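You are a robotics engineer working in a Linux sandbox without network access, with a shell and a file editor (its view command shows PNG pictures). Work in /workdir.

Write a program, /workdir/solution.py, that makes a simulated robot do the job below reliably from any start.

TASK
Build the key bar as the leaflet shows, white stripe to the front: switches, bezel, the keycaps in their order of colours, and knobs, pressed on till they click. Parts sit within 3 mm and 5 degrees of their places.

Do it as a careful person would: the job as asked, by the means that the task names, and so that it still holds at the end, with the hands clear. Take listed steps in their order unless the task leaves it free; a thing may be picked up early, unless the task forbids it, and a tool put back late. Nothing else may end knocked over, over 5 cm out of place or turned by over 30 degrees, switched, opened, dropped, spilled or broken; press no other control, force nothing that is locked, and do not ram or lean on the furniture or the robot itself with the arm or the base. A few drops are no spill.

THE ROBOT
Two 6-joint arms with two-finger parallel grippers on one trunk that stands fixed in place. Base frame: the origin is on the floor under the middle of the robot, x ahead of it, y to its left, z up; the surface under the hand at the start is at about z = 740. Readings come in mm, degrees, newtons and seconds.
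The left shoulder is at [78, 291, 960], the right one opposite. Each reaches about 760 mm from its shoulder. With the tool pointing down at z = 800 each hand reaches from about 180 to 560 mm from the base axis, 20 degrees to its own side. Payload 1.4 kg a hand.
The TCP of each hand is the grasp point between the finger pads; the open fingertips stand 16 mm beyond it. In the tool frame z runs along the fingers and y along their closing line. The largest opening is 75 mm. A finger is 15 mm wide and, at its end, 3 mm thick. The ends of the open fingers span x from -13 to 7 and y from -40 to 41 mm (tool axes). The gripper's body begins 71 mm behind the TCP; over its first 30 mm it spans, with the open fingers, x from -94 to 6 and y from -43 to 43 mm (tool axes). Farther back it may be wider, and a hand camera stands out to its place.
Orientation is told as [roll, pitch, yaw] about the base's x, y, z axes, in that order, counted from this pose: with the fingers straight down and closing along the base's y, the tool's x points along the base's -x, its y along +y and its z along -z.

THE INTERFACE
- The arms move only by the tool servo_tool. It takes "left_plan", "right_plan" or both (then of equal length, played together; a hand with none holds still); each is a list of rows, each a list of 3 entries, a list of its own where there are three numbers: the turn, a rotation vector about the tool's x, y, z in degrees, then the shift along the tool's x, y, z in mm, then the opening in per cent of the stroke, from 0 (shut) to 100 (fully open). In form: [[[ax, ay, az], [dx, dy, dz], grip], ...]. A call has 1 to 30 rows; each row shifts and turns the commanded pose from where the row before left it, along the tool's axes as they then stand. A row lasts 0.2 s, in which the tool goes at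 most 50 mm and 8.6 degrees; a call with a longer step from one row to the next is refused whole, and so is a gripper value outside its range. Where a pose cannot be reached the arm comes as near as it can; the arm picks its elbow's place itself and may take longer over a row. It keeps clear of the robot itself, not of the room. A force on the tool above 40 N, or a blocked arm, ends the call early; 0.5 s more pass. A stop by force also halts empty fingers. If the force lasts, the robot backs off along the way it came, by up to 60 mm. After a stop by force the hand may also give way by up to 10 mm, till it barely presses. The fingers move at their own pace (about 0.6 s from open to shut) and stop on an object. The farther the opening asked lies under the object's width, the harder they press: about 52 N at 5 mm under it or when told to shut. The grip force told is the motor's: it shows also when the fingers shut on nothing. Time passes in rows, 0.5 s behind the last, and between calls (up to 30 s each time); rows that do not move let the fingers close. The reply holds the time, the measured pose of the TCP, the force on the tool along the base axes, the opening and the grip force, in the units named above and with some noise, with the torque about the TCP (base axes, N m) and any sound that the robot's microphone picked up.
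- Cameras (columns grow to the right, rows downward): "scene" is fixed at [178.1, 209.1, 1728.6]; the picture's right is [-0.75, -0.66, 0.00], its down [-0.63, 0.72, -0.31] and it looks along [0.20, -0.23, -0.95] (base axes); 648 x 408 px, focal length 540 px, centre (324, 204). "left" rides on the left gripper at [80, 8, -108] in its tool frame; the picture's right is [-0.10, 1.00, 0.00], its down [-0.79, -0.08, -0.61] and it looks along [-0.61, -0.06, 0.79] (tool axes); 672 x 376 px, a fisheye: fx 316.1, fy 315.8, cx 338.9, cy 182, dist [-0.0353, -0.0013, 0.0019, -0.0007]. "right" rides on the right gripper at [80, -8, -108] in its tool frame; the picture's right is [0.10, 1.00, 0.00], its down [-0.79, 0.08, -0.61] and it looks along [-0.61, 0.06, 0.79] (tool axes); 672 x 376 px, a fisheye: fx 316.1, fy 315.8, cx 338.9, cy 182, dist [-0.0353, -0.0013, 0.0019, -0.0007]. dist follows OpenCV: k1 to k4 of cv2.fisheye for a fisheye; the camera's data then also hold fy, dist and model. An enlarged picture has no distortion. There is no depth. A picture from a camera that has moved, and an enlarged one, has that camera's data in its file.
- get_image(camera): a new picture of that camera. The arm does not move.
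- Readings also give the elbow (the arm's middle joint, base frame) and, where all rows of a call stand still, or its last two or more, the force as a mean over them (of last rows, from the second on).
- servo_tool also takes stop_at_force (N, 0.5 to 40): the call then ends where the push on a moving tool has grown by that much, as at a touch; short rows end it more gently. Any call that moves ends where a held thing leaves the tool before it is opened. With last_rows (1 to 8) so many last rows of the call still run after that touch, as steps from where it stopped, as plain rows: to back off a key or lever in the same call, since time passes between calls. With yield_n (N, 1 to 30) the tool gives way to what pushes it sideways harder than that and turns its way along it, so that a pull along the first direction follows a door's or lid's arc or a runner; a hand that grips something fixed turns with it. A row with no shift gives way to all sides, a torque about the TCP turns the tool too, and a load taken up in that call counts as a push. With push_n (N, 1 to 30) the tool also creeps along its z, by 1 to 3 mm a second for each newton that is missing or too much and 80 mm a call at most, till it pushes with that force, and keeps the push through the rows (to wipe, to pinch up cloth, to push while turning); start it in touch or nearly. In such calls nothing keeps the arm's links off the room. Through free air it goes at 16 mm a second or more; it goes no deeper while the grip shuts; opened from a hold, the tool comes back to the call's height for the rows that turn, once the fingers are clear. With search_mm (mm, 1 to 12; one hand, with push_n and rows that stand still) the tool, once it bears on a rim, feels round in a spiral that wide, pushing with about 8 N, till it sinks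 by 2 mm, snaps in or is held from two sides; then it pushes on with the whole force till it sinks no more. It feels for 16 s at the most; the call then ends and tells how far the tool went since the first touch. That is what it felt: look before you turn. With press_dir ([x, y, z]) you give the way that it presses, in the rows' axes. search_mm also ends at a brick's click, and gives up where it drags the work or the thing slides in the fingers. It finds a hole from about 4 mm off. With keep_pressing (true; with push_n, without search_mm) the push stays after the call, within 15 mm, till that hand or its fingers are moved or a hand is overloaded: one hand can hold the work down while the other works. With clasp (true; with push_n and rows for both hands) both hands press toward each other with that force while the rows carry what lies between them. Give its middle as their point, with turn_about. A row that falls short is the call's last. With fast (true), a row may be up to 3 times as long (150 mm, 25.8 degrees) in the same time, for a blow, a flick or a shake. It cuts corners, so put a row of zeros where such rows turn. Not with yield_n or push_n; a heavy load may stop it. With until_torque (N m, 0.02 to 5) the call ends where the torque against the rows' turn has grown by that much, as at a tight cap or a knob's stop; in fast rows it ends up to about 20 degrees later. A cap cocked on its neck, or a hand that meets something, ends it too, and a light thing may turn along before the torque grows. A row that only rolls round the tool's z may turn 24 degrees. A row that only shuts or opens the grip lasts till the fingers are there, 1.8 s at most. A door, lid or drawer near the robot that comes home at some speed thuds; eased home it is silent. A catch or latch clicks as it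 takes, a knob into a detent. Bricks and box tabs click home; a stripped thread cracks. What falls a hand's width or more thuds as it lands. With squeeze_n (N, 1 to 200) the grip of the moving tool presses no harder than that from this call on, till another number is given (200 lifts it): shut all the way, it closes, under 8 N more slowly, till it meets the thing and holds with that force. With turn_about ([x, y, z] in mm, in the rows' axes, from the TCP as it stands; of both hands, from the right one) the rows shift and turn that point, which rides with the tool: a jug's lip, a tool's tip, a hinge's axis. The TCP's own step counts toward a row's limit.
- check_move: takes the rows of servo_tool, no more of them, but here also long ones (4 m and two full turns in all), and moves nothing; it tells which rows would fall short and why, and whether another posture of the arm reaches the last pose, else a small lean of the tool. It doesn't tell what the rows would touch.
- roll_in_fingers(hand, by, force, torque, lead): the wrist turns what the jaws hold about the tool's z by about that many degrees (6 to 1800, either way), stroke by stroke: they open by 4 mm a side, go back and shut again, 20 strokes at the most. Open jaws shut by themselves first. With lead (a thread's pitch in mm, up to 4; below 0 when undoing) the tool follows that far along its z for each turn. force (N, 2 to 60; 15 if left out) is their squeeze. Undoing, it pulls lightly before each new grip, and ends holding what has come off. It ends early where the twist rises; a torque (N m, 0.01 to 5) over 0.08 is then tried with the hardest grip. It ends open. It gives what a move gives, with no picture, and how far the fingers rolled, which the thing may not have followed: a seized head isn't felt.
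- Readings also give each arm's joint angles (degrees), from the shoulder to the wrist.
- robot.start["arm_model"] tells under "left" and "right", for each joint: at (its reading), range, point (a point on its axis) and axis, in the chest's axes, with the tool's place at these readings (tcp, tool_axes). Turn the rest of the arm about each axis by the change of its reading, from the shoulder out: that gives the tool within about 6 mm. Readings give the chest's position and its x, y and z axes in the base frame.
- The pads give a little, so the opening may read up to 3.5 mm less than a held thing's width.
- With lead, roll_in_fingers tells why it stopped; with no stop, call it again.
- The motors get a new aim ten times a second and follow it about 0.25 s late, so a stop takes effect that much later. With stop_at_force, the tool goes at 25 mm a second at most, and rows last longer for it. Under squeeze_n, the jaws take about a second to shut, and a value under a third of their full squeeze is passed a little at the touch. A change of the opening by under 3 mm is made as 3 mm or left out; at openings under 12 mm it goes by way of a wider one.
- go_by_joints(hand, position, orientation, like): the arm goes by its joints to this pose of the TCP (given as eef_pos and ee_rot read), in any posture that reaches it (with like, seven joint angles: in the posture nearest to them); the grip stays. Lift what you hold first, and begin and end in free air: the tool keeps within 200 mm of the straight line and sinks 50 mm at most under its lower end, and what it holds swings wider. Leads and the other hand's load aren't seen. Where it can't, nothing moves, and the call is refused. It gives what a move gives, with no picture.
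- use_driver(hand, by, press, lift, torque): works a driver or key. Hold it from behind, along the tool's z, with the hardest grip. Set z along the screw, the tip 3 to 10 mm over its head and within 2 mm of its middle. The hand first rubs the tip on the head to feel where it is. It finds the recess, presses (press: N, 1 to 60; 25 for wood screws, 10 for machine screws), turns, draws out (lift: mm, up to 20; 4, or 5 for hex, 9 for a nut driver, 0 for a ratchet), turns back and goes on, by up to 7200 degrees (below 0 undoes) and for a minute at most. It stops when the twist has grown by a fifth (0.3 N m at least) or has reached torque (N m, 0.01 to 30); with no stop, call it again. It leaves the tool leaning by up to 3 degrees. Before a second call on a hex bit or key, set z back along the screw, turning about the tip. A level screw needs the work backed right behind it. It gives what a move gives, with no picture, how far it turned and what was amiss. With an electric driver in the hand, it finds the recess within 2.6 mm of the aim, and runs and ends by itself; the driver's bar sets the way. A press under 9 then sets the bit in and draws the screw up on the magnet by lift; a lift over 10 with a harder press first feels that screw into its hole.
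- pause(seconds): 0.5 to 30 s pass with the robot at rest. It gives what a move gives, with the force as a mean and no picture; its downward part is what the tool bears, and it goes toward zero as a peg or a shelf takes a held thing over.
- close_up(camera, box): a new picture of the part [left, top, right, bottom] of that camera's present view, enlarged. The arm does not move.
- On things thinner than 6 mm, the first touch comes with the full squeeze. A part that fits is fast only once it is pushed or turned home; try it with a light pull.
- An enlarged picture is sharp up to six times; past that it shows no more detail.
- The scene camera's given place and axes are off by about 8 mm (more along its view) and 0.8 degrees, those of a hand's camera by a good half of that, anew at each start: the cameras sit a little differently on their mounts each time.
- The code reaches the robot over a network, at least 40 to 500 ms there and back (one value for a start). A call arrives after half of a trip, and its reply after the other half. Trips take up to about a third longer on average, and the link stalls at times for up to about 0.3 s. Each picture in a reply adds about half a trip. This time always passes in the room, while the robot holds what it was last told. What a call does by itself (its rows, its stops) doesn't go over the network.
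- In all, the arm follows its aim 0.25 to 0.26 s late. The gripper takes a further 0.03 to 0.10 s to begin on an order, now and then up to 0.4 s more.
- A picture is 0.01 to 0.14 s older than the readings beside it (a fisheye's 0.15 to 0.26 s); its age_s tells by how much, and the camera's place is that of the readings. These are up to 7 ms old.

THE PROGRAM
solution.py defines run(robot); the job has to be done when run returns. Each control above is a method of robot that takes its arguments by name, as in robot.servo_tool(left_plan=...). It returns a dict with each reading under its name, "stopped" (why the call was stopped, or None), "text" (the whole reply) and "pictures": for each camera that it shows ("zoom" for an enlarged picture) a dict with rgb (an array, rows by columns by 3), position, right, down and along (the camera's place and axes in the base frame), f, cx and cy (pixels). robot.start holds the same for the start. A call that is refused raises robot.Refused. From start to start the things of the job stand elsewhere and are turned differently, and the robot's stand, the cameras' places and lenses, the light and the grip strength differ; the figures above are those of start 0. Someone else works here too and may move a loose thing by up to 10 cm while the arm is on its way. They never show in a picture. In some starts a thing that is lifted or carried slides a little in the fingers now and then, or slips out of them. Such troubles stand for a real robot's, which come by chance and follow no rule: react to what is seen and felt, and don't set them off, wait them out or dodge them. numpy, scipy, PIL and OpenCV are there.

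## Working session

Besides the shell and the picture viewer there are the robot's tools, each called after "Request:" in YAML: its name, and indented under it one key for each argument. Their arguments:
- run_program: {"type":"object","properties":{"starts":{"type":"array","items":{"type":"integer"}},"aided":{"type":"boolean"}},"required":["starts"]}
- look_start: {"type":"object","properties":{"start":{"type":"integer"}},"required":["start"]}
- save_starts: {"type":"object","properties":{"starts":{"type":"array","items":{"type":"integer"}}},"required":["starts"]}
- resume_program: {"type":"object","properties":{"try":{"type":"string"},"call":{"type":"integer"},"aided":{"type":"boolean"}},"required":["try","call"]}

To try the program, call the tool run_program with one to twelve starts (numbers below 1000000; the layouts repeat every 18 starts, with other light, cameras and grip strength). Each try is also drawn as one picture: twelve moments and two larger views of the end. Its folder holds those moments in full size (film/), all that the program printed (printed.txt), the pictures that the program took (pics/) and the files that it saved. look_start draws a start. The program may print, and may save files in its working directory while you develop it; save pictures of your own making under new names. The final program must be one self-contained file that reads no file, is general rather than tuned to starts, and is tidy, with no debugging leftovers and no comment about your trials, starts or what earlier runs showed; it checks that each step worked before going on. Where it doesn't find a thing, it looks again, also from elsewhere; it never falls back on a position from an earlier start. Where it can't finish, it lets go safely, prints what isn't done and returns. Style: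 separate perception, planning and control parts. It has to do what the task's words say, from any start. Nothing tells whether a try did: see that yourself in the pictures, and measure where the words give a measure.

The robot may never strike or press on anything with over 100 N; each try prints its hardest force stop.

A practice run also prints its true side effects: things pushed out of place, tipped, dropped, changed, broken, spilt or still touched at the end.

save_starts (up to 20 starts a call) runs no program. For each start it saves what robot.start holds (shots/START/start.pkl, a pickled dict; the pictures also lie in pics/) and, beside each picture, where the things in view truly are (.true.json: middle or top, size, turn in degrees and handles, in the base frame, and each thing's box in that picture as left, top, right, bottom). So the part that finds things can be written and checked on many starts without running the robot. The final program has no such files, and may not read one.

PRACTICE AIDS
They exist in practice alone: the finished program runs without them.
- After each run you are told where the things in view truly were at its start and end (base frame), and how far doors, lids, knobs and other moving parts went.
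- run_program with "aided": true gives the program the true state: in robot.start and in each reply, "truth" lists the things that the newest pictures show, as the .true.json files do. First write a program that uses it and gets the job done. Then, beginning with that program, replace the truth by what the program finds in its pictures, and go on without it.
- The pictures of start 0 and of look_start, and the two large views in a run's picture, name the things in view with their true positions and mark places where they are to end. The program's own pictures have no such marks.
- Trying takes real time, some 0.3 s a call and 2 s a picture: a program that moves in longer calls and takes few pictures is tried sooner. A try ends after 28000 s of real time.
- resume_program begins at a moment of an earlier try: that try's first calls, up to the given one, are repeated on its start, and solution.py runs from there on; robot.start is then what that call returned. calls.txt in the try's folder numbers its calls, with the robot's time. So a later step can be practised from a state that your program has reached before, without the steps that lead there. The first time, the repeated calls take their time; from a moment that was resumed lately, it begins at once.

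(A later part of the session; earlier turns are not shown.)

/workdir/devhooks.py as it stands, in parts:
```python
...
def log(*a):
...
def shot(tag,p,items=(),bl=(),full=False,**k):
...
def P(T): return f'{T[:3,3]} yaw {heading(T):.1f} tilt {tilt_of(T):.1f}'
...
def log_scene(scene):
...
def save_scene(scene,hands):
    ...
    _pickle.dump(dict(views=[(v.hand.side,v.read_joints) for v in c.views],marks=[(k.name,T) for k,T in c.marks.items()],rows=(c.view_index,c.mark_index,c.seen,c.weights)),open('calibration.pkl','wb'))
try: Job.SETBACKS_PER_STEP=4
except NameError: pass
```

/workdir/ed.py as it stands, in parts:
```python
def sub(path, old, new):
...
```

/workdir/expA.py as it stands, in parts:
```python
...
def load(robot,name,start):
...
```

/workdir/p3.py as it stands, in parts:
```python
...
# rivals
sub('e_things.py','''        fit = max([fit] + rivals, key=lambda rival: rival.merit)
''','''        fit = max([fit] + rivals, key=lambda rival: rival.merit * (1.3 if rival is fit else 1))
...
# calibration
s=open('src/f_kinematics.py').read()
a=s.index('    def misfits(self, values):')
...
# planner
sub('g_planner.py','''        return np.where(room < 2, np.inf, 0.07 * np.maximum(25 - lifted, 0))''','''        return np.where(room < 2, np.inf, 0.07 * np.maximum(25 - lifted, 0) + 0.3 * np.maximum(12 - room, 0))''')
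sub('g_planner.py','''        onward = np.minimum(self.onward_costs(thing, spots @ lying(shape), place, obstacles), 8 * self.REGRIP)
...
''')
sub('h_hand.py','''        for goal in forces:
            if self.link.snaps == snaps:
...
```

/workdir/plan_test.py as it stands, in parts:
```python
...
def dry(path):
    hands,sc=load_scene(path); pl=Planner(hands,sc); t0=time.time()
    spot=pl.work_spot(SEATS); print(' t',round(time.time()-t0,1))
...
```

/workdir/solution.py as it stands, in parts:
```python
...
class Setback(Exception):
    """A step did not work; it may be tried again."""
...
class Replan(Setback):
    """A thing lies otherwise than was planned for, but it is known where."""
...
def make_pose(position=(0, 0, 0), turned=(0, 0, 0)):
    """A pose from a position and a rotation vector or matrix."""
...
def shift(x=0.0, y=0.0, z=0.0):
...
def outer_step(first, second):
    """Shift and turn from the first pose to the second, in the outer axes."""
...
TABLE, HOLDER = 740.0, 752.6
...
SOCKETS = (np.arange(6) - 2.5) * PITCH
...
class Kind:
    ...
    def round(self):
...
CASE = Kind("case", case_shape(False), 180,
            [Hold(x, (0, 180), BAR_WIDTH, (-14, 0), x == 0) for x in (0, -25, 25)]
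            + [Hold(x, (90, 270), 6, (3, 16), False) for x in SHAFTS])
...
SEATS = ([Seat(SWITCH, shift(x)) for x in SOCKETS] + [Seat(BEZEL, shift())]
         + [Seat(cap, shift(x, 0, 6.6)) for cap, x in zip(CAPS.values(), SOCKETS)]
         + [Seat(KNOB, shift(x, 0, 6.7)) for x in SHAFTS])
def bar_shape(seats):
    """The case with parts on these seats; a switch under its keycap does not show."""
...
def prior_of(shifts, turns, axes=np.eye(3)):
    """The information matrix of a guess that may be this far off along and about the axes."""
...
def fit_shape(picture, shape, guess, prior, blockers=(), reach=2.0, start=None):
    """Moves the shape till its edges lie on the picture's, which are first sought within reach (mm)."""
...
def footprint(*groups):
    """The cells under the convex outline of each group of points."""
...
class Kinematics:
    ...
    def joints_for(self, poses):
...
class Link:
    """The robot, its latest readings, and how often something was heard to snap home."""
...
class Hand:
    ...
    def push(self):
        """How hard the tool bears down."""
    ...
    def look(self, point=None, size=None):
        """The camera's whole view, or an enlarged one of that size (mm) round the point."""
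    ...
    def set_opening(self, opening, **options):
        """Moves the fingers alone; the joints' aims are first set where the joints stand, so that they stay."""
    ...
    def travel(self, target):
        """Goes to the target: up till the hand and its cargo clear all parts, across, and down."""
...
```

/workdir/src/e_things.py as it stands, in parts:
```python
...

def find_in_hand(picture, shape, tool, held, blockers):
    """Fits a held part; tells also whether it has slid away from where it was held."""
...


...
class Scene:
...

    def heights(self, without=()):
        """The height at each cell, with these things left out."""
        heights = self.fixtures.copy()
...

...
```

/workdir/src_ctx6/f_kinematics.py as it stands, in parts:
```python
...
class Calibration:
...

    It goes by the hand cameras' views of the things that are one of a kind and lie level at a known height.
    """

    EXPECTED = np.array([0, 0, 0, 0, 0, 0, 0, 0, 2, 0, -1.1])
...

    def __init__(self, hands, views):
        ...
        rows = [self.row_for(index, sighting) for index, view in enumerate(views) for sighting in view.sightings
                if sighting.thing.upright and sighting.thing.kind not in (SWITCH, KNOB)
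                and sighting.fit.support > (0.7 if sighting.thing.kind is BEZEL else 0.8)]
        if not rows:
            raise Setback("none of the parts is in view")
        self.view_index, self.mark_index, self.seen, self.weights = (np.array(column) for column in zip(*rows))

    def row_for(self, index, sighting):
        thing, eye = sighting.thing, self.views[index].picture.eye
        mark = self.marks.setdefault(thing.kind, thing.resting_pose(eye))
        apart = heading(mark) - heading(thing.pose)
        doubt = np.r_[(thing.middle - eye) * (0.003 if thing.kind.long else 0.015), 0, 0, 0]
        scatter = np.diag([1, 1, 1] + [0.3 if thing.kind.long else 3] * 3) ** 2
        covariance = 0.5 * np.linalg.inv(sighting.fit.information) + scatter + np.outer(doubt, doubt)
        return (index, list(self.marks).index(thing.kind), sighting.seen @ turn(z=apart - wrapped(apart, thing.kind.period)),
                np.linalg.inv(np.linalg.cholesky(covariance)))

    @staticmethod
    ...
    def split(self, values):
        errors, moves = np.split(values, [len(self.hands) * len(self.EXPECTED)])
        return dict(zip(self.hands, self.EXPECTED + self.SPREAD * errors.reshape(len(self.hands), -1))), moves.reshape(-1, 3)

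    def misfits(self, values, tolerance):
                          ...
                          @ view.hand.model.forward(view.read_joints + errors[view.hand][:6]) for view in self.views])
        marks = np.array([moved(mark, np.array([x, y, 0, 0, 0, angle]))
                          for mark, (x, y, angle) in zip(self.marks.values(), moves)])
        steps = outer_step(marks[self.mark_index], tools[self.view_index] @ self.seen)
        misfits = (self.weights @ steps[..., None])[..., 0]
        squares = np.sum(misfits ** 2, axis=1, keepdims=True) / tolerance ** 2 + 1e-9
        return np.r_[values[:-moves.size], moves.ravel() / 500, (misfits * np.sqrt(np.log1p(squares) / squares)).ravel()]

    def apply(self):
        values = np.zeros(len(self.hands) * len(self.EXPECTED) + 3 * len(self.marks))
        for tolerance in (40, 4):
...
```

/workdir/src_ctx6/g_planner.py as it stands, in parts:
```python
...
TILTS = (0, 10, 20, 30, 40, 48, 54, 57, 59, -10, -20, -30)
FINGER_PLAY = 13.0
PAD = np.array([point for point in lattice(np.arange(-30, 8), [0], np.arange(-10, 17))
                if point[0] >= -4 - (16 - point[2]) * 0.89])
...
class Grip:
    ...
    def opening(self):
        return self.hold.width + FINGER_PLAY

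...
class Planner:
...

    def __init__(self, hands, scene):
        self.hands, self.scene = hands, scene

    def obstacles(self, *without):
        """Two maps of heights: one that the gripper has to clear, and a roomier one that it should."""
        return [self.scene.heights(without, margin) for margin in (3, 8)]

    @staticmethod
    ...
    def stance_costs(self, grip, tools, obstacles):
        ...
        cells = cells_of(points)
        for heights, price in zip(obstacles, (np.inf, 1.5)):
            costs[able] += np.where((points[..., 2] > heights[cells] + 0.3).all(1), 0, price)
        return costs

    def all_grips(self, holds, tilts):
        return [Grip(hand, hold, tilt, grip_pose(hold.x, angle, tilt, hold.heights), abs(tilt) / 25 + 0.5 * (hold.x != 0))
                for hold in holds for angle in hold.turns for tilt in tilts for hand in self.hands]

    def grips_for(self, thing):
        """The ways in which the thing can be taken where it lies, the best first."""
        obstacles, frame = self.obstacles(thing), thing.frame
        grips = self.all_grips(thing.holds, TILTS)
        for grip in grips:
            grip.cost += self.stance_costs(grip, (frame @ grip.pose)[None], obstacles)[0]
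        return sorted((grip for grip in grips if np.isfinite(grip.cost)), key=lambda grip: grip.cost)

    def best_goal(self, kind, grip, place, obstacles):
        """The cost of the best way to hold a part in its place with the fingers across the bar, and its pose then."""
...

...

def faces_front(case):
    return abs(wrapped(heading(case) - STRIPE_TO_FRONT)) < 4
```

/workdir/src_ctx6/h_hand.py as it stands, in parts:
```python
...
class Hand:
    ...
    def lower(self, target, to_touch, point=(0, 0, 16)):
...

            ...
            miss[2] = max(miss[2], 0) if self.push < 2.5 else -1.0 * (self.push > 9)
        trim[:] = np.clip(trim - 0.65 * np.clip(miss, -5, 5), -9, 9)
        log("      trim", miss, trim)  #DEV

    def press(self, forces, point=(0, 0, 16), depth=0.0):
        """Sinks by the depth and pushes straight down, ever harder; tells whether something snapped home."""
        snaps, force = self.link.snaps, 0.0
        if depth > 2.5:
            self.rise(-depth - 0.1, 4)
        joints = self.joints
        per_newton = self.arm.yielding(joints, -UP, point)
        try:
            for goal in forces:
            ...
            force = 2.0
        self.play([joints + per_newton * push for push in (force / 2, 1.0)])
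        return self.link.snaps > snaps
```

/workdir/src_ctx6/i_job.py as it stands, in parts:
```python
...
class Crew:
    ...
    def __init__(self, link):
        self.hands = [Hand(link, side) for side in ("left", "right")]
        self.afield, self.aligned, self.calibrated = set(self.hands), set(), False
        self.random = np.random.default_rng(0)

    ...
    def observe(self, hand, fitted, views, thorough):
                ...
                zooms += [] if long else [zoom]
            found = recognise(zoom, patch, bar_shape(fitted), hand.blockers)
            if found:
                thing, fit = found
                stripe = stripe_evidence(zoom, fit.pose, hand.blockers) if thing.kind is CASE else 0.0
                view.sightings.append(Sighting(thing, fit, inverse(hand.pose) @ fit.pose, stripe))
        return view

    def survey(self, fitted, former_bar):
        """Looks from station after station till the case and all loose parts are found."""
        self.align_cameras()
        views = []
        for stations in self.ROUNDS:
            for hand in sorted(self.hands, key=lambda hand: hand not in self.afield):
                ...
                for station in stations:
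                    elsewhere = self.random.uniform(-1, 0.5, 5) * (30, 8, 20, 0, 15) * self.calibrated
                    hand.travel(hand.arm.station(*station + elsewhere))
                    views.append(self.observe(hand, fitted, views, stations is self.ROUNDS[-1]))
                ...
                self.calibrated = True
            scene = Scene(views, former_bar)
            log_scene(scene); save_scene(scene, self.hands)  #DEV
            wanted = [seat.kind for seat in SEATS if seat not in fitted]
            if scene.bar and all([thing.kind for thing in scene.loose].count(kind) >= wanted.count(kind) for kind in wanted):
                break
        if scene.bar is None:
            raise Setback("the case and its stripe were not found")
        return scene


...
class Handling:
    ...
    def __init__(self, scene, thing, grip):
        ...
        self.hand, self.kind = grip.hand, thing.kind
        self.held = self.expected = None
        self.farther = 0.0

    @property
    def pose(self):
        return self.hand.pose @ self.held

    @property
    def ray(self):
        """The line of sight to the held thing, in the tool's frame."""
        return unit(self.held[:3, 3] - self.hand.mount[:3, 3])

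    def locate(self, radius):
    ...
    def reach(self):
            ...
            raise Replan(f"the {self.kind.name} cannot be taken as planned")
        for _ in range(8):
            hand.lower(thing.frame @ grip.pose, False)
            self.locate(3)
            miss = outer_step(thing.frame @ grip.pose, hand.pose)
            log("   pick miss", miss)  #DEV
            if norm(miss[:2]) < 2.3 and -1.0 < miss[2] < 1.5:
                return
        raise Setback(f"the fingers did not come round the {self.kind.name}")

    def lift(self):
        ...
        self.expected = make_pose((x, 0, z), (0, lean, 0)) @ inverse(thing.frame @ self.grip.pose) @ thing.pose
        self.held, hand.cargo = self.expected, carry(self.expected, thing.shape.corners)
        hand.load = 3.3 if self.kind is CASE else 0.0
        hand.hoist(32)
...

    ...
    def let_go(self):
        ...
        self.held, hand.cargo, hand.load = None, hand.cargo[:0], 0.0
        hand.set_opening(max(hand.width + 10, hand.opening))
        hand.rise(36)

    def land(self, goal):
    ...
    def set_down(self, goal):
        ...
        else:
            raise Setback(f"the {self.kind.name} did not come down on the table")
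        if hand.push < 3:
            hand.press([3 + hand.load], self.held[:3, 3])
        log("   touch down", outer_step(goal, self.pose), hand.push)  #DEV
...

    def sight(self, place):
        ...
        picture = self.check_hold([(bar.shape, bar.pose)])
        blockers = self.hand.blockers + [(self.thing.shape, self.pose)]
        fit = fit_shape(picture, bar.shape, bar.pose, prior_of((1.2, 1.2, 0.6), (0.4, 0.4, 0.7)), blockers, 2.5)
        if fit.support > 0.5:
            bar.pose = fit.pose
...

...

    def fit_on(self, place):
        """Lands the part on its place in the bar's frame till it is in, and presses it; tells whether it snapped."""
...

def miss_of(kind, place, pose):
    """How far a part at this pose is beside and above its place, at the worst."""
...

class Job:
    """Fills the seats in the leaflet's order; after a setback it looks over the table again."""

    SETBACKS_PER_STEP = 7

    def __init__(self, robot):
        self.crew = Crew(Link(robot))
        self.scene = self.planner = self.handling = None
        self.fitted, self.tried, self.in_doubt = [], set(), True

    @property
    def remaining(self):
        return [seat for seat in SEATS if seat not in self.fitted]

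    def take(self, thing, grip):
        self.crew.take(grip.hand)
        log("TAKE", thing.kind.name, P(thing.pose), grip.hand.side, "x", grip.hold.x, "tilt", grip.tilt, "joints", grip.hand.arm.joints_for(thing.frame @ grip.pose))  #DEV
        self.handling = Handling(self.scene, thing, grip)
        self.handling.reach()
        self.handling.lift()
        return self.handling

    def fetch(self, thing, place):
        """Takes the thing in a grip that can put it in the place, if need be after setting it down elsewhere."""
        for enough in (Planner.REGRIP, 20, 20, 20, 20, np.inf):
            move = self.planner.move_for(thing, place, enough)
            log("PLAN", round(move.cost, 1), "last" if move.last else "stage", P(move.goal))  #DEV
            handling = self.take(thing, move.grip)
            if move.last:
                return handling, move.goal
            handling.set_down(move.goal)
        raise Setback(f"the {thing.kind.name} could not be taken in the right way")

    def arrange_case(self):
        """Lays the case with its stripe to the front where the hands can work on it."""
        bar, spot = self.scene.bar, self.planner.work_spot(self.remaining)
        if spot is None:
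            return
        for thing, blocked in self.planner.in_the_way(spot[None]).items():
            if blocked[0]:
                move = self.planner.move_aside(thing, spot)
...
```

```bash
cd /workdir && cat > e1.py <<'EOF'
from ed import sub
# ---- calibration
sub('f_kinematics.py', '''    It goes by the hand cameras' views of the things that are one of a kind and lie level at a known height.
    """
''', '''    It goes by the hand cameras' views of the things that are one of a kind and lie level on the table,
    and of the bezel, whose height is less sure.
    """
''')
sub('f_kinematics.py', '''                if sighting.thing.upright and sighting.thing.kind not in (SWITCH, KNOB)
''', '''                if tilt_of(sighting.thing.pose) < 15 and sighting.thing.kind not in (SWITCH, KNOB)
''')
sub('f_kinematics.py', '''        self.view_index, self.mark_index, self.seen, self.weights = (np.array(column) for column in zip(*rows))
''', '''        self.view_index, self.mark_index, self.seen, self.weights = (np.array(column) for column in zip(*rows))
        self.freedom = np.array([(500, 500, 8 if kind is BEZEL else 0.2, 500) for kind in self.marks])
''')
sub('f_kinematics.py', '''        thing, eye = sighting.thing, self.views[index].picture.eye
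        mark = self.marks.setdefault(thing.kind, thing.resting_pose(eye))
        apart = heading(mark) - heading(thing.pose)
        doubt = np.r_[(thing.middle - eye) * (0.003 if thing.kind.long else 0.015), 0, 0, 0]
        scatter = np.diag([1, 1, 1] + [0.3 if thing.kind.long else 3] * 3) ** 2
        covariance = 0.5 * np.linalg.inv(sighting.fit.information) + scatter + np.outer(doubt, doubt)
        return (index, list(self.marks).index(thing.kind), sighting.seen @ turn(z=apart - wrapped(apart, thing.kind.period)),
                np.linalg.inv(np.linalg.cholesky(covariance)))
''', '''        thing, kind = sighting.thing, sighting.thing.kind
        mark = self.marks.setdefault(kind, settled(thing.shape, levelled(thing.pose), sighting.picture.eye, thing.support))
        apart = heading(mark) - heading(thing.pose)
        scatter = np.diag([1, 1, 1] + [0.3 if kind.long else 3] * 3) ** 2
        covariance = 0.5 * np.linalg.inv(sighting.fit.information) + scatter
        covariance[:3, :3] += sighting.doubt(0.003, 0.015)
        return (index, list(self.marks).index(kind), sighting.seen @ turn(z=apart - wrapped(apart, kind.period)),
                np.linalg.inv(np.linalg.cholesky(covariance)))
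''')
sub('f_kinematics.py', '''        return dict(zip(self.hands, self.EXPECTED + self.SPREAD * errors.reshape(len(self.hands), -1))), moves.reshape(-1, 3)
''', '''        errors = self.EXPECTED + self.SPREAD * errors.reshape(len(self.hands), -1)
        return dict(zip(self.hands, errors)), moves.reshape(-1, 4)
''')
sub('f_kinematics.py', '''        marks = np.array([moved(mark, np.array([x, y, 0, 0, 0, angle]))
                          for mark, (x, y, angle) in zip(self.marks.values(), moves)])
''', '''        marks = np.array([moved(mark, np.array([x, y, z, 0, 0, angle]))
                          for mark, (x, y, z, angle) in zip(self.marks.values(), moves)])
''')
sub('f_kinematics.py', '''        return np.r_[values[:-moves.size], moves.ravel() / 500, (misfits * np.sqrt(np.log1p(squares) / squares)).ravel()]
''', '''        tempered = misfits * np.sqrt(np.log1p(squares) / squares)
        return np.r_[values[:-moves.size], (moves / self.freedom).ravel(), tempered.ravel()]
''')
sub('f_kinematics.py', '''len(self.EXPECTED) + 3 * len(self.marks))''', '''len(self.EXPECTED) + self.freedom.size)''')

# ---- planner
sub('g_planner.py', '''FINGER_PLAY = 13.0
''', '')
sub('g_planner.py', '''self.hold.width + FINGER_PLAY''', '''self.hold.width + self.hold.play''')
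sub('g_planner.py', '''        """Two maps of heights: one that the gripper has to clear, and a roomier one that it should."""
        return [self.scene.heights(without, margin) for margin in (3, 8)]
''', '''        """Maps of heights with ever more room round each obstacle, and the price of not clearing each."""
        heights = self.scene.heights(without)
        return [(cv2.dilate(heights, cv2.getStructuringElement(cv2.MORPH_ELLIPSE, (cells, cells))), price)
                for cells, price in ((1, np.inf), (5, 6.0), (11, 1.5))]
''')
sub('g_planner.py', '''        for heights, price in zip(obstacles, (np.inf, 1.5)):
''', '''        for heights, price in obstacles:
''')
sub('g_planner.py', '''        return [Grip(hand, hold, tilt, grip_pose(hold.x, angle, tilt, hold.heights), abs(tilt) / 25 + 0.5 * (hold.x != 0))
''', '''        return [Grip(hand, hold, tilt, grip_pose(hold.x, angle, tilt, hold.heights), abs(tilt) / 25 + hold.cost)
''')
sub('g_planner.py', '''    def grips_for(self, thing):
        """The ways in which the thing can be taken where it lies, the best first."""
        obstacles, frame = self.obstacles(thing), thing.frame
''', '''    def grips_for(self, thing, *without):
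        """The ways in which the thing can be taken where it lies, the best first."""
        obstacles, frame = self.obstacles(thing, *without), thing.frame
''')
sub('g_planner.py', '''    def best_goal(self''', '''    def hindrance(self, thing):
        """If the fingers cannot get at the thing, a neighbour that has to make way."""
        if self.grips_for(thing):
            return None
        others = sorted(set(self.scene.things) - {thing},
                        key=lambda other: np.linalg.norm(other.corners - thing.middle, axis=1).min() - 50 * other.kind.long)
        return next((other for other in sorted(others[:5], key=lambda other: other.kind.long)
                     if self.grips_for(thing, other) and self.grips_for(other)), None)

    def best_goal(self''')
sub('g_planner.py', '''def faces_front(case):
    return abs(wrapped(heading(case) - STRIPE_TO_FRONT)) < 4
''', '''def faces_front(case):
    return abs(wrapped(heading(case) - STRIPE_TO_FRONT)) < 4 and tilt_of(case) < 5


def side_views(hands, case):
    """Hands with poses from which their cameras see a long side of the case, the best first."""
    stations = lattice(np.arange(220, 500, 60), np.arange(-20, 70, 14), (900, 980), (0, 20), (-90, -45, 0, 45, 90))
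    ranked = []
    for hand in hands:
        tools = np.array([hand.arm.station(*station) for station in stations])
        for tool in tools[hand.arm.room(tools) > 10]:
            camera = tool @ hand.mount
            eye, aim = carry(inverse(case), camera[:3, 3]), unit(carry(inverse(camera), case[:3, 3]))
            slant = (abs(eye[1]) - BAR_WIDTH / 2) / norm(eye)
            ranked.append((min(slant, 0.6) - norm(eye) / 2000 - max(0.8 - aim[2], 0) * 4, hand, tool))
    return [(hand, tool) for _, hand, tool in sorted(ranked, key=lambda entry: -entry[0])]
''')
sub('h_hand.py', 'trim - 0.65 * np.clip', 'trim - 0.5 * np.clip')
sub('h_hand.py', '''        if depth > 2.5:
            self.rise(-depth - 0.1, 4)
        joints = self.joints
''', '''        if depth > 2.5:
            with suppress(Bump):
                self.rise(-depth - 0.1, 4)
        joints = self.joints
''')
sub('h_hand.py', '''        """Sinks by the depth and pushes straight down, ever harder; tells whether something snapped home."""
''', '''        """Sinks by the depth and pushes straight down, ever harder, till something snaps home."""
''')
sub('h_hand.py', '''        self.play([joints + per_newton * push for push in (force / 2, 1.0)])
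        return self.link.snaps > snaps
''', '''        self.play([joints + per_newton * push for push in (force / 2, 1.0)])
''')
EOF
python3 e1.py; sed -n 1,5p src/i_job.py
```

```text
# ======================================================================================
# Control: looking over the table
# ======================================================================================

class Crew:
```

```bash
cd /workdir && cat > e2.py <<'EOF'
from ed import sub
J='i_job.py'
sub(J, '''        self.afield, self.aligned, self.calibrated = set(self.hands), set(), False
''', '''        self.afield, self.aligned, self.calibrated, self.surveys = set(self.hands), set(), False, 0
''')
sub(J, '''            found = recognise(zoom, patch, bar_shape(fitted), hand.blockers)
''', '''            found = recognise(zoom, patch, bar_shape(fitted), hand.blockers, self.calibrated)
''')
sub(J, '''inverse(hand.pose) @ fit.pose, stripe))
        return view

    def survey(self, fitted, former_bar):
        """Looks from station after station till the case and all loose parts are found."""
        self.align_cameras()
        views = []
''', '''inverse(hand.pose) @ fit.pose, stripe, view.picture))
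        return view

    def read_stripe(self, bar, evidence):
        """Looks at the case from the side till it is clear where its stripe is, and turns its pose to agree."""
        for hand, station in side_views(self.hands, bar.pose)[self.surveys:50:12]:
            if abs(evidence) < 0.7:
                self.take(hand).opening = 0
                hand.travel(station)
                picture = hand.look(bar.middle, 260)
                fit = find_again(picture, bar, hand.blockers, 14)
                shot("side", picture, [(bar.shape, fit.pose)], hand.blockers)  #DEV
                evidence += convincing(fit, CASE) * stripe_evidence(picture, fit.pose, hand.blockers)
        if abs(evidence) < 0.7:
            raise Setback("the case's stripe was not seen")
        bar.pose = bar.pose @ turn(z=180 * (evidence < 0))

    def survey(self, fitted, tried):
        """Looks from station after station till the case and all loose parts are found.
        Each later survey looks from somewhat elsewhere."""
        self.align_cameras()
        self.surveys += 1
        views, wanted = [], [seat.kind for seat in SEATS if seat not in fitted]
''')
sub(J, '''(30, 8, 20, 0, 15) * self.calibrated
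''', '''(30, 8, 20, 0, 15) * (self.surveys > 1)
''')
sub(J, '''            scene = Scene(views, former_bar)
            log_scene(scene); save_scene(scene, self.hands)  #DEV
            wanted = [seat.kind for seat in SEATS if seat not in fitted]
            if scene.bar and all([thing.kind for thing in scene.loose].count(kind) >= wanted.count(kind) for kind in wanted):
                break
        if scene.bar is None:
            raise Setback("the case and its stripe were not found")
        return scene
''', '''            scene = Scene(views, tried)
            log_scene(scene); save_scene(scene, self.hands)  #DEV
            found = [thing.kind for thing in scene.loose]
            if scene.bar and all(found.count(kind) >= wanted.count(kind) for kind in wanted):
                break
        if scene.bar is None:
            raise Setback("the case was not found")
        if scene.stripe < 0.7:
            self.read_stripe(scene.bar, scene.stripe)
        return scene
''')
sub(J, '''        self.held = self.expected = None
        self.farther = 0.0

''', '''        self.held = self.expected = None
        self.farther, self.snaps = 0.0, grip.hand.link.snaps

    @property
    def snapped(self):
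        return self.hand.link.snaps > self.snaps

    @property
    def holding(self):
        return self.held is not None and self.hand.width > 1.5 and not self.snapped

''')
sub(J, '''        for _ in range(8):
            hand.lower(thing.frame @ grip.pose, False)
            self.locate(3)
            miss = outer_step(thing.frame @ grip.pose, hand.pose)
            log("   pick miss", miss)  #DEV
            if norm(miss[:2]) < 2.3 and -1.0 < miss[2] < 1.5:
                return
        raise Setback(f"the fingers did not come round the {self.kind.name}")
''', '''        beside, above = 2.3 if grip.final else 3.5, max(1.5, 0.45 * np.ptp(grip.hold.heights))
        for slack in np.linspace(1, 2, 8):
            hand.lower(thing.frame @ grip.pose, False)
            self.locate(3)
            miss = outer_step(thing.frame @ grip.pose, hand.pose)
            log("   pick miss", miss)  #DEV
            if norm(miss[:2]) < beside * slack and -slack < miss[2] < min(1.5 * slack, above):
                return
        raise Setback(f"the fingers did not come round the {self.kind.name}")
''')
sub(J, '''        self.held, hand.cargo = self.expected, carry(self.expected, thing.shape.corners)
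''', '''        if not thing.upright:
            self.expected = squared(thing.shape, self.expected)
        self.held, hand.cargo = self.expected, carry(self.expected, thing.shape.corners)
''')
sub(J, '''        hand.set_opening(max(hand.width + 10, hand.opening))
        hand.rise(36)
''', '''        hand.set_opening(hand.opening or hand.width + 10)
        hand.rise(36)
''')
sub(J, '''        else:
            raise Setback(f"the {self.kind.name} did not come down on the table")
''', '''        else:
            self.scene.avoid(carry(goal, thing.shape.corners))
            raise Setback(f"the {self.kind.name} did not come down on the table")
''')
sub(J, '''        blockers = self.hand.blockers + [(self.thing.shape, self.pose)]
        fit = fit_shape(picture, bar.shape, bar.pose, prior_of((1.2, 1.2, 0.6), (0.4, 0.4, 0.7)), blockers, 2.5)
''', '''        fit = follow_bar(picture, bar.shape, bar.pose, self.hand.blockers + [(self.thing.shape, self.pose)])
''')
old=open('src/'+J).read()
a=old.index('    def fit_on(self, place):'); b=old.index('def miss_of(')
new='''    def try_at(self, place, aim):
        """Lands the part that far beside its place and presses it if it is in; tells whether it is home.
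        One that rests between the entry and the perch is first helped down the lead-in by a light push."""
        hand, kind = self.hand, self.kind
        self.land(self.scene.bar.pose @ shift(*aim, kind.entry - 2) @ place)
        if not self.snapped:
            aside, height = self.sight(place)
            if aside < 1.8 and kind.entry <= height < kind.perch - 0.2:
                hand.press(self.PUSHES[:1], self.held[:3, 3])
                height = 0.0 if self.snapped else self.sight(place)[1]
        if not self.snapped:
            aside, height = self.feel_distance(place, height)
            if aside > 2.2 or height > kind.entry:
                return False
            hand.press(self.PUSHES[:1] if kind is BEZEL else self.PUSHES, self.held[:3, 3], height - kind.proud)
        return self.snapped or self.sight(place)[1] < kind.proud + 1.2 and kind is BEZEL

    def fit_on(self, place):
        """Lands the part on its place in the bar's frame till it is home, and lets it go."""
        hand, bar, seeker = self.hand, self.scene.bar, Seeker()
        hand.travel(bar.pose @ shift(0, -58 * self.kind.long, 42) @ place @ inverse(self.held))
        locate(hand, self.scene, bar, carry(bar.pose, place[:3, 3]), 10, [(self.thing.shape, self.pose)])
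        self.sight(place)
        for _ in range(self.LANDINGS):
            if self.try_at(place, seeker.aim):
                return self.let_go()
            seeker.missed_at(outer_step(place, inverse(bar.pose) @ self.pose)[:2])
            log("   aim", seeker.aim)  #DEV
        raise Setback(f"the {self.kind.name} did not go on")


def squared(shape, held):
    """The pose of a held shape once the fingers have turned its nearest axis into their closing line."""
    axis = max(held[:3, :3].T, key=lambda axis: abs(axis[1]))
    across = np.cross(axis * np.sign(axis[1]), (0, 1, 0))
    middle = carry(held, shape.middle)
    return make_pose(middle, unit(across) * np.degrees(np.arcsin(norm(across)))) @ shift(*-middle) @ held


'''
open('src/'+J,'w').write(old[:a]+new+old[b:])
old=open('src/'+J).read()
a=old.index('class Job:')
new='''class Job:
    """Fills the seats in the leaflet's order; after a setback it looks over the table again.

    `tried` holds, for each seat that a part was brought to, how many snaps had been heard till then.
    """

    SETBACKS_PER_STEP = 8

    def __init__(self, robot):
        self.link = Link(robot)
        self.crew = Crew(self.link)
        self.scene = self.planner = self.handling = None
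        self.fitted, self.tried, self.failed_grips, self.in_doubt = [], {}, [], True

    @property
    def remaining(self):
        return [seat for seat in SEATS if seat not in self.fitted]

    def take(self, thing, grip):
        self.crew.take(grip.hand)
        log("TAKE", thing.kind.name, P(thing.pose), grip.hand.side, "x", grip.hold.x, "tilt", grip.tilt, "joints", grip.hand.arm.joints_for(thing.frame @ grip.pose))  #DEV
        self.handling = Handling(self.scene, thing, grip)
        self.failed_grips.append(thing.frame @ grip.pose)
        self.handling.reach()
        self.handling.lift()
        self.failed_grips.pop()
        return self.handling

    def make_room(self, thing):
        """Sets aside a neighbour that keeps the fingers from the thing."""
        other = self.planner.hindrance(thing)
        if other:
            move = self.planner.move_aside(other, self.scene.bar.pose)
            self.take(other, move.grip).set_down(move.goal)
            raise Replan(f"the {other.kind.name} had to make way for the {thing.kind.name}")

    def fetch(self, thing, place):
        """Takes the thing in a grip that can put it in the place, if need be after setting it down elsewhere."""
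        for enough in (Planner.REGRIP, 20, 20, 20, 20, np.inf):
            self.make_room(thing)
            move = self.planner.move_for(thing, place, enough)
            log("PLAN", round(move.cost, 1), "last" if move.last else "stage", P(move.goal))  #DEV
            handling = self.take(thing, move.grip)
            if move.last:
                return handling, move.goal
            handling.set_down(move.goal)
        raise Setback(f"the {thing.kind.name} could not be taken in the right way")

    def arrange_case(self):
        """Lays the case with its stripe to the front where the hands can work on it."""
        bar, spot = self.scene.bar, self.planner.work_spot(self.remaining)
        if spot is None:
            return
        for thing, blocked in self.planner.in_the_way(spot[None]).items():
            if blocked[0]:
                move = self.planner.move_aside(thing, spot)
                self.take(thing, move.grip).set_down(move.goal)
        handling, goal = self.fetch(bar, spot)
        handling.set_down(goal)
        if not faces_front(bar.pose) or norm(bar.pose[:2, 3] - spot[:2, 3]) > 12:
            raise Setback("the case does not lie as it should")

    def inspect(self, hand, seat):
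        """How high over the seat its part lies; None if it is not there."""
        bar = self.scene.bar
        middle = carry(bar.pose @ seat.pose, seat.kind.shape.middle)
        picture = hand.look(middle, 240 if seat.kind.long else 80)
        rest = bar_shape([other for other in self.fitted if other is not seat])
        return height_on_seat(picture, seat, rest, bar.pose, hand.blockers)

    def is_home(self, seat, height):
        """The bezel has to lie flat; any other part has to be there and to have snapped."""
        return height is not None and (height < 3.5 if seat.kind is BEZEL else self.link.snaps > self.tried[seat])

    def hover_over(self, seat):
        """Brings a hand with shut fingers over the seat; gives it, and its pose on top of the part."""
        bar = self.scene.bar
        place = seat.pose @ shift(68 * (seat.kind is BEZEL))
        hand, stance = self.planner.stance_over(bar.pose @ place, seat.kind.shape.corners[:, 2].max())
        self.crew.take(hand).opening = 0
        hand.travel(shift(z=36) @ bar.pose @ place @ stance)
        locate(hand, self.scene, bar, carry(bar.pose, place[:3, 3]), 10)
        return hand, bar.pose @ place @ stance

    def push_home(self, seat):
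        """Presses on a part that lies on the seat with shut fingers; tells whether it is home.
        One that will not go home counts as loose again."""
        hand, tool = self.hover_over(seat)
        height = self.inspect(hand, seat)
        if height is not None and not self.is_home(seat, height):
            with suppress(Bump):
                hand.lower(shift(z=height) @ tool, True)
            if self.link.snaps == self.tried[seat]:
                hand.press(Handling.PUSHES)
            hand.rise(36)
            height = self.inspect(hand, seat)
        if height is not None and not self.is_home(seat, height):
            self.scene.add_loose(seat, height)
        return self.is_home(seat, height)

    def install(self, seat):
        """Puts a part on the seat; tells whether it is home."""
        bar = self.scene.bar
        thing = self.planner.handiest(seat.kind, bar.pose @ seat.pose)
        handling, goal = self.fetch(thing, bar.pose @ seat.pose)
        self.tried[seat] = self.link.snaps
        handling.fit_on(inverse(bar.pose) @ goal)
        self.scene.loose.remove(thing)
        return self.is_home(seat, self.inspect(handling.hand, seat))

    def fill(self, seat):
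        log("SEAT", SEATS.index(seat), seat.kind.name, self.link.readings["time_s"])  #DEV
        if not (seat in self.tried and self.push_home(seat) or self.install(seat) or self.push_home(seat)):
            raise Setback(f"the {seat.kind.name} is not on its seat")
        self.fitted.append(seat)
        self.failed_grips.clear()
        self.scene.bar.shape = bar_shape(self.fitted)

    def check_bar(self):
        """Looks at the finished bar once more; a part that is not on its seat is to be fitted again."""
        for seat in SEATS[len(SOCKETS) + 1:]:
            if self.inspect(self.hover_over(seat)[0], seat) is None:
                self.fitted.remove(seat)
                raise Setback(f"the {seat.kind.name} is not on its seat")
        if not faces_front(self.scene.bar.pose):
            raise Setback("the bar has turned")

    def free_hands(self):
        """Sets down what is held, on a free spot or else right below, and lifts the hand clear."""
        handling, self.handling = self.handling, None
        if handling is None:
            return
        hand, thing = handling.hand, handling.thing
        for _ in range(3):
            with suppress(Setback):
                if handling.holding:
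                    hand.rise(30)
                    thing.pose = handling.pose
                    grip = replace(handling.grip, pose=inverse(thing.frame) @ hand.pose)
                    handling.set_down(self.planner.move_aside(thing, self.scene.bar.pose, [grip]).goal)
        with suppress(Bump):
            if handling.holding:
                hand.rise(TABLE - 3 - carry(hand.pose, hand.cargo)[:, 2].min(), 5, stop_at_force=8)
        handling.let_go()

    def look_over_table(self):
        """If the case is not found as it was last known, the part last tried may be on it after all."""
        tried = list(self.tried)
        try:
            return self.crew.survey(self.fitted, tried)
        except Setback:
            if len(tried) == len(self.fitted):
                raise
            return self.crew.survey(tried, tried)

    def work(self):
        if self.in_doubt:
            self.scene = self.look_over_table()
            self.planner = Planner(self.crew.hands, self.scene, self.failed_grips)
        self.arrange_case()
        for seat in self.remaining:
            self.fill(seat)
        self.check_bar()

    def carry_out(self):
        """Works till the bar is built or one step has failed too often; tells whether it is built."""
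        setbacks = [0] * (len(SEATS) + 1)
        while max(setbacks) < self.SETBACKS_PER_STEP:
            try:
                self.work()
                return True
            except Exception as trouble:
                print(f"Setback: {trouble}.")
                log("SETBACK", trouble); log_trouble(trouble)  #DEV
                setbacks[len(self.fitted)] += 1
                self.in_doubt = not isinstance(trouble, Replan) or setbacks[len(self.fitted)] % 3 == 0
            with suppress(Exception):
                self.free_hands()
        return False


def run(robot):
    job = Job(robot)
    built = job.carry_out()
    with suppress(Setback):
        job.crew.park()
    if built:
        print("The key bar is built.")
    else:
        print("Not done:", ", ".join(seat.kind.name for seat in job.remaining) or "the last check of the bar")
'''
open('src/'+J,'w').write(old[:a]+new)
# move miss_of and squared to perception
old=open('src/'+J).read()
a=old.index('def squared('); b=old.index('# ======================================================================================\n# Control: the job')
helpers=old[a:b]
open('src/'+J,'w').write(old[:a]+old[b:])
sub('e_things.py','def find_in_hand(', helpers+'''def height_on_seat(picture, seat, rest, case, blockers):
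    """How high over the seat its part lies, or None if it is not there; `rest` is the bar's shape without it."""
    shape = seat.kind.sunk or seat.kind.shape
    base = fit_shape(picture, rest, case, prior_of((2, 2, 1), (0.7, 0.7, 1)), blockers + [(shape, case @ seat.pose)], 2.5)
    case = base.pose if base.support > 0.5 else case
    place = case @ seat.pose
    fit = fit_shape(picture, shape, place, prior_of((0.5, 0.5, 2), (1, 1, 2)), blockers + [(rest, case)])
    aside, height = miss_of(seat.kind, seat.pose, inverse(case) @ fit.pose)
    across_sight = norm(np.cross((fit.pose - place)[:3, 3], unit(place[:3, 3] - picture.eye)))
    log("   inspect", seat.kind.name, outer_step(seat.pose, inverse(case) @ fit.pose), round(fit.support, 2), round(fit.length), "bar", round(base.support, 2))  #DEV
    shot("inspect", picture, [(shape, fit.pose), (rest, base.pose)], blockers)  #DEV
    return height if fit.support > 0.5 and (aside < 2 or across_sight < 2 and not seat.kind.long) else None


def find_in_hand(''')
sub('e_things.py','''    def heights(self, without=()):
''','''    def add_loose(self, seat, height):
        """Lists a part that lies that high over the seat as loose."""
        thing = Thing(seat.kind, seat.kind.sunk or seat.kind.shape, self.bar.pose @ shift(z=max(height, 0)) @ seat.pose, 0)
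        thing.support = thing.bottom
        self.loose = [other for other in self.loose if norm(other.middle - thing.middle) > 8] + [thing]

    def avoid(self, points):
        """Notes that something unknown lies under these points."""
        self.fixtures = np.maximum(self.fixtures, footprint(points) * np.float32(TABLE + 18))

    def heights(self, without=()):
''')
sub('g_planner.py','''    def __init__(self, hands, scene):
        self.hands, self.scene = hands, scene
''','''    def __init__(self, hands, scene, failed_grips):
        """The failed grips are poses of the tool that others are to be preferred to."""
        self.hands, self.scene, self.failed_grips = hands, scene, failed_grips
''')
sub('g_planner.py','''            grip.cost += self.stance_costs(grip, (frame @ grip.pose)[None], obstacles)[0]
''','''            tool = frame @ grip.pose
            failures = sum((np.abs(outer_step(tool, failed)) < (25, 25, 2, 7, 7, 12)).all() for failed in self.failed_grips)
            grip.cost += self.stance_costs(grip, tool[None], obstacles)[0] + 2 * failures ** 2
''')
EOF
python3 e2.py && cat >> devhooks.py <<'EOF'
def log_trouble(t):
    if not isinstance(t,Setback):
        import traceback; log('TRACEBACK',traceback.format_exc())
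EOF
sed -i 's/SETBACKS_PER_STEP=4/SETBACKS_PER_STEP=5/' devhooks.py; sed -i 's/Planner(hands,sc)/Planner(hands,sc,[])/' plan_test.py; sed -i "s/   seen\\\\|/   seen\\\\|   bottom\\\\|/" lg.sh; cat lg.sh; python3 build.py; python3 -m pyflakes solution.py 2>/dev/null | head; ls runs/037_start9/*_scene.pkl; cat > /tmp/x.py <<'EOF'
EOF
```

```text
#!/bin/bash
# lg.sh dir [from-pattern] : compact log
f=$1/log.txt
grep -v '^      \|   >\|   seen\|   bottom\|stripe \|^THING\|edge \|^camera\|^calib' $f | sed 's/  */ /g; s/\[ /[/g; s/ tilt 0.0//' | cut -c1-150
2369 lines
runs/037_start9/107_scene.pkl
runs/037_start9/270_scene.pkl
runs/037_start9/354_scene.pkl
runs/037_start9/400_scene.pkl
runs/037_start9/454_scene.pkl
```

```bash
cd /workdir && (for f in runs/037_start9/107_scene.pkl runs/037_start9/354_scene.pkl $(ls runs/037_start12/*_scene.pkl | head -1) $(ls runs/037_start15/*_scene.pkl | head -1); do python3 plan_test.py $f > /tmp/pt_$(echo $f | tr '/' '_').txt 2>&1 & done; wait; cat /tmp/pt_*.txt | cut -c1-190); python3 t27.py runs/037_start7/001_view; nproc
```

```text
runs/037_start12/095_scene.pkl
work spot [380.   0. 760.] yaw -90.0 tilt 0.0 25.5 stay inf
 t 12.8
  case           [486.31 -44.33 760.  ] yaw 49.0 tilt 0.0 right x 0 tilt 10 roll -17.0 cost 3.8 stage [468. -46. 760.] yaw -45.0 tilt 0.0
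  case           [468. -46. 760.] yaw -45.0 tilt 0.0 right x 0 tilt 0 roll -98.0 cost 0.3 LAST [380.   0. 760.] yaw -90.0 tilt 0.0
  switch         [438.4  152.43 752.3 ] yaw -164.6 tilt 0.0 left x 0 tilt 0 roll -48.0 cost 0.0 LAST [380.    47.62 760.  ] yaw 180.0 tilt 0.0
  switch         [448.07 117.59 752.3 ] yaw -74.6 tilt 0.0 left x 0 tilt 0 roll -45.0 cost 0.0 LAST [380.    28.58 760.  ] yaw -90.0 tilt 0.0
  switch         [475.11 162.58 752.3 ] yaw -164.6 tilt 0.0 left x 0 tilt 0 roll -51.0 cost 0.0 LAST [380.     9.53 760.  ] yaw 180.0 tilt 0.0
  switch         [457.75  82.72 752.3 ] yaw -74.6 tilt 0.0 left x 0 tilt 0 roll -42.0 cost 0.0 LAST [380.    -9.53 760.  ] yaw -90.0 tilt 0.0
  switch         [484.8  127.75 752.3 ] yaw -164.7 tilt 0.0 left x 0 tilt 0 roll -48.0 cost 0.3 LAST [380.   -28.58 760.  ] yaw 180.0 tilt 0.0
  switch         [494.49  92.89 752.3 ] yaw -164.7 tilt 0.0 left x 0 tilt 10 roll -47.0 cost 1.2 LAST [380.   -47.62 760.  ] yaw 180.0 tilt 0.0
  bezel          [665.55  32.65 752.6 ] yaw -95.2 tilt 0.0 right x 80.3 tilt 54 roll 23.0 cost 6.8 stage [512. -90. 740.] yaw -60.0 tilt 0.0
  bezel          [512. -90. 740.] yaw -60.0 tilt 0.0 right x 0 tilt 0 roll -89.0 cost 0.0 LAST [380.   0. 760.] yaw -90.0 tilt 0.0
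  red keycap     [ 450.66 -174.68  740.  ] yaw -53.0 tilt 0.0 right x 0 tilt 0 roll 66.0 cost 0.8 LAST [380.    47.62 766.6 ] yaw 90.0 tilt 0.0
  orange keycap  [ 618.26 -215.6   740.  ] yaw -60.0 tilt 0.0 right x 0 tilt 30 roll -20.0 cost 5.0 stage [ 556. -200.  740.] yaw -75.0 tilt 0.0
  orange keycap  [ 556. -200.  740.] yaw -75.0 tilt 0.0 right x 0 tilt 0 roll -88.0 cost 0.6 LAST [380.    28.58 766.6 ] yaw -90.0 tilt 0.0
  yellow keycap  [ 614.12 -267.65  740.  ] yaw 75.6 tilt 0.0 right x 0 tilt 30 roll 18.0 cost 4.8 stage [ 534. -222.  740.] yaw 105.0 tilt 0.0
  yellow keycap  [ 534. -222.  740.] yaw 105.0 tilt 0.0 right x 0 tilt 0 roll -90.0 cost 0.0 LAST [380.     9.53 766.6 ] yaw 90.0 tilt 0.0
  green keycap   [ 604.31 -327.99  740.  ] yaw 177.7 tilt 0.0 right x 0 tilt 20 roll -0.0 cost 4.1 LAST [380.    -9.53 766.6 ] yaw -90.0 tilt 0.0
  blue keycap    [ 524.36 -288.11  740.  ] yaw 161.8 tilt 0.0 right x 0 tilt 0 roll -65.0 cost 0.0 LAST [380.   -28.58 766.6 ] yaw 180.0 tilt 0.0
  white keycap   [ 482.8  -298.96  740.  ] yaw -142.7 tilt 0.0 right x 0 tilt 0 roll 49.0 cost 0.0 LAST [380.   -47.62 766.6 ] yaw 0.0 tilt 0.0
  knob           [ 494.95 -186.18  740.  ] yaw -177.5 tilt 0.0 right x 0 tilt 10 roll 86.0 cost 1.5 LAST [380.   80.  766.7] yaw -15.0 tilt 0.0
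  knob           [ 574.44 -262.1   740.  ] yaw 178.8 tilt 0.0 right x 0 tilt 0 roll -94.0 cost 0.6 LAST [380.  -80.  766.7] yaw 165.0 tilt 0.0
 t 27.8
runs/037_start15/095_scene.pkl
work spot [340. -10. 760.] yaw -90.0 tilt 0.0 27.5 stay 44.5
 t 13.0
  green keycap   [365.93 -41.95 740.  ] yaw -62.7 tilt 0.0 left x 0 tilt 0 roll 70.0 cost 3.2 stage [424.  -2. 740.] yaw -45.0 tilt 0.0
  case           [ 526.29 -118.6   760.  ] yaw -90.4 tilt 0.0 right x 0 tilt 0 roll -64.0 cost 0.9 LAST [340. -10. 760.] yaw -90.0 tilt 0.0
  switch         [413.26 312.73 752.3 ] yaw 167.7 tilt 0.0 left x 0 tilt 0 roll -13.0 cost 0.0 LAST [340.    37.62 760.  ] yaw 90.0 tilt 0.0
  switch         [376.23 322.16 752.3 ] yaw -12.2 tilt 0.0 left x 0 tilt 0 roll -14.0 cost 0.0 LAST [340.    18.58 760.  ] yaw -90.0 tilt 0.0
  switch         [359.88 250.13 752.3 ] yaw -102.5 tilt 0.0 left x 0 tilt 0 roll -84.0 cost 0.0 LAST [340.    -0.47 760.  ] yaw -90.0 tilt 0.0
  switch         [397.18 241.78 752.3 ] yaw 167.5 tilt 0.0 left x 0 tilt 0 roll -85.0 cost 0.0 LAST [340.   -19.52 760.  ] yaw 180.0 tilt 0.0
  switch         [367.77 285.55 752.3 ] yaw -12.5 tilt 0.0 left x 0 tilt 0 roll -8.0 cost 0.0 LAST [340.   -38.58 760.  ] yaw -90.0 tilt 0.0
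  switch         [405.07 277.2  752.3 ] yaw -102.4 tilt 0.0 left x 0 tilt 0 roll -91.0 cost 0.1 LAST [340.   -57.62 760.  ] yaw -90.0 tilt 0.0
  bezel          [524.71 247.09 752.6 ] yaw -78.3 tilt 0.0 left x 0 tilt 0 roll -67.0 cost 0.0 LAST [340. -10. 760.] yaw -90.0 tilt 0.0
  red keycap     [ 272.17 -110.2   740.  ] yaw -71.8 tilt 0.0 left x 0 tilt 0 roll 75.0 cost 0.0 LAST [340.    37.62 766.6 ] yaw 180.0 tilt 0.0
  orange keycap  [ 330.52 -177.83  740.  ] yaw -170.3 tilt 0.0 right x 0 tilt 0 roll 13.0 cost 0.0 LAST [340.    18.58 766.6 ] yaw -90.0 tilt 0.0
  yellow keycap  [274.38 -26.1  740.  ] yaw -94.7 tilt 0.0 left x 0 tilt 0 roll -35.0 cost 0.0 LAST [340.    -0.47 766.6 ] yaw -90.0 tilt 0.0
  green keycap   [424.  -2. 740.] yaw -45.0 tilt 0.0 right x 0 tilt 0 roll 79.0 cost 0.0 LAST [340.   -19.52 766.6 ] yaw 90.0 tilt 0.0
  blue keycap    [ 383.95 -163.44  740.  ] yaw -88.8 tilt 0.0 right x 0 tilt 0 roll 20.0 cost 0.0 LAST [340.   -38.58 766.6 ] yaw 0.0 tilt 0.0
  white keycap   [ 440.85 -267.99  740.  ] yaw -93.4 tilt 0.0 right x 0 tilt 0 roll 92.0 cost 0.0 LAST [340.   -57.62 766.6 ] yaw 90.0 tilt 0.0
  knob           [ 450.8  -162.09  740.  ] yaw -40.6 tilt 0.0 right x 0 tilt 0 roll 55.0 cost 0.4 LAST [340.   70.  766.7] yaw 90.0 tilt 0.0
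  knob           [449.23 -72.36 740.  ] yaw -137.0 tilt 0.0 right x 0 tilt 0 roll 87.0 cost 0.0 LAST [340.  -90.  766.7] yaw 15.0 tilt 0.0
 t 25.6
runs/037_start9/107_scene.pkl
work spot [ 400. -100.  760.] yaw -90.0 tilt 0.0 33.8 stay inf
 t 13.2
  blue keycap    [412.26 -94.8  740.  ] yaw -75.1 tilt 0.0 right x 0 tilt 0 roll 14.0 cost 3.5 stage [ 534. -156.  740.] yaw -165.0 tilt 0.0
  case           [ 682.61 -264.08  760.  ] yaw 92.2 tilt 0.0 right x -80.0 tilt 40 roll -5.0 cost 9.8 stage [446. 108. 760.] yaw 60.0 tilt 0.0
  case           [446. 108. 760.] yaw 60.0 tilt 0.0 left x 0 tilt 20 roll 90.0 cost 4.1 LAST [ 400. -100.  760.] yaw -90.0 tilt 0.0
  switch         [491.69  55.51 752.3 ] yaw -81.8 tilt 0.0 left x 0 tilt 10 roll -50.0 cost 1.2 LAST [400.   -52.38 760.  ] yaw -90.0 tilt 0.0
  switch         [496.7   16.85 752.3 ] yaw -82.0 tilt 0.0 left x 0 tilt 10 roll -47.0 cost 3.7 LAST [400.   -71.42 760.  ] yaw -90.0 tilt 0.0
  switch         [525.59  54.82 752.3 ] yaw -171.8 tilt 0.0 left x 0 tilt 20 roll -53.0 cost 4.1 LAST [400.   -90.47 760.  ] yaw 180.0 tilt 0.0
  switch         [533.7   22.76 752.3 ] yaw -171.9 tilt 0.0 left x 0 tilt 30 roll -51.0 cost 4.8 stage [490.  -68.  744.6] yaw -150.0 tilt 0.0
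  switch         [490.  -68.  744.6] yaw -150.0 tilt 0.0 right x 0 tilt 0 roll 83.0 cost 0.0 LAST [ 400.   -109.53  760.  ] yaw 0.0 tilt 0.0
  switch         [538.29 -15.65 752.3 ] yaw -82.3 tilt 0.0 right x 0 tilt 30 roll 23.0 cost 4.7 stage [490.  -68.  744.6] yaw -60.0 tilt 0.0
  switch         [490.  -68.  744.6] yaw -60.0 tilt 0.0 right x 0 tilt 0 roll 83.0 cost 0.0 LAST [ 400.   -128.57  760.  ] yaw 90.0 tilt 0.0
  switch         [473.84 -16.03 748.52] yaw -58.6 tilt 94.6 left x 0 tilt 48 roll 22.0 cost 7.6 stage [402.28  64.49 745.81] yaw -120.0 tilt 12.0
  switch         [402.   64.  744.6] yaw -120.0 tilt 0.0 right x 0 tilt 0 roll -98.0 cost 0.4 LAST [ 400.   -147.62  760.  ] yaw 180.0 tilt 0.0
SETBACK no way was found to move the bezel
runs/037_start9/354_scene.pkl
work spot [ 408.33 -102.03  760.  ] yaw -89.7 tilt 0.0 22.8 stay 22.8
 t 7.8
  switch         [472.64 -15.57 748.11] yaw 13.3 tilt 94.1 left x 0 tilt 48 roll 25.0 cost 7.6 stage [402.28  64.49 745.81] yaw -120.0 tilt 12.0
  switch         [402.   64.  744.6] yaw -120.0 tilt 0.0 right x 0 tilt 0 roll -98.0 cost 0.4 LAST [408.1 -54.4 760. ] yaw -179.7 tilt 0.0
SETBACK the next switch was not found
runs/037_start7/001_view 0.54 [('bezel', array([566., 314.]), array([193.,  55.]))] [-0.1   0.23  0.09] [-0.1   0.22 -0.19]
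246.336
2
```

```bash
cd /workdir && grep THING runs/037_start9/log.txt | grep -i "bezel\|case"; python3 - <<'EOF'
import pickle,glob,json
for f in sorted(glob.glob('/workdir/shots/9/pics/*.true.json'))[:3]:
    d=json.load(open(f)); d=d if isinstance(d,list) else d['things']
    for t in d:
        if 'bezel' in t['name']: print(t)
EOF
python3 mont.py view/c.png 1 1 runs/037_start7/001_view.jpg
```

```text
THING bezel [748.75  11.87 740.  ] yaw -95.3 tilt 0.0 740.0
THING case [ 682.61 -264.08  760.  ] yaw 92.2 tilt 0.0 740.0
THING bezel [728.67  10.88 752.6 ] yaw -96.2 tilt 0.0 752.6
THING case [406.41 -98.8  760.  ] yaw -90.7 tilt 0.0 740.0
THING bezel [751.17   8.41 740.  ] yaw -95.5 tilt 0.0 740.0
THING case [ 408.33 -102.03  760.  ] yaw -89.7 tilt 0.0 740.0
THING bezel [729.88  10.67 752.6 ] yaw -96.3 tilt 0.0 752.6
THING case [ 408.08 -100.5   760.  ] yaw -89.7 tilt 0.0 740.0
THING bezel [750.34  10.32 740.  ] yaw -95.6 tilt 0.0 740.0
THING case [405.72 -99.02 760.  ] yaw -89.7 tilt 0.0 740.0
{'name': 'wooden bezel', 'centre': [737.0, 25.0, 756.0], 'size': [204.0, 48.0, 6.0], 'yaw': -96.0, 'tilt': 0, 'foot_top_z': [753.0, 759.0], 'box': [149, 282, 166, 297]}
{'name': 'wooden bezel', 'centre': [737.0, 25.0, 756.0], 'size': [204.0, 48.0, 6.0], 'yaw': -96.0, 'tilt': 0, 'foot_top_z': [753.0, 759.0], 'box': [407, 267, 424, 286]}
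{'name': 'wooden bezel', 'centre': [737.0, 25.0, 756.0], 'size': [204.0, 48.0, 6.0], 'yaw': -96.0, 'tilt': 0, 'foot_top_z': [753.0, 759.0], 'box': [155, 245, 240, 334]}
```

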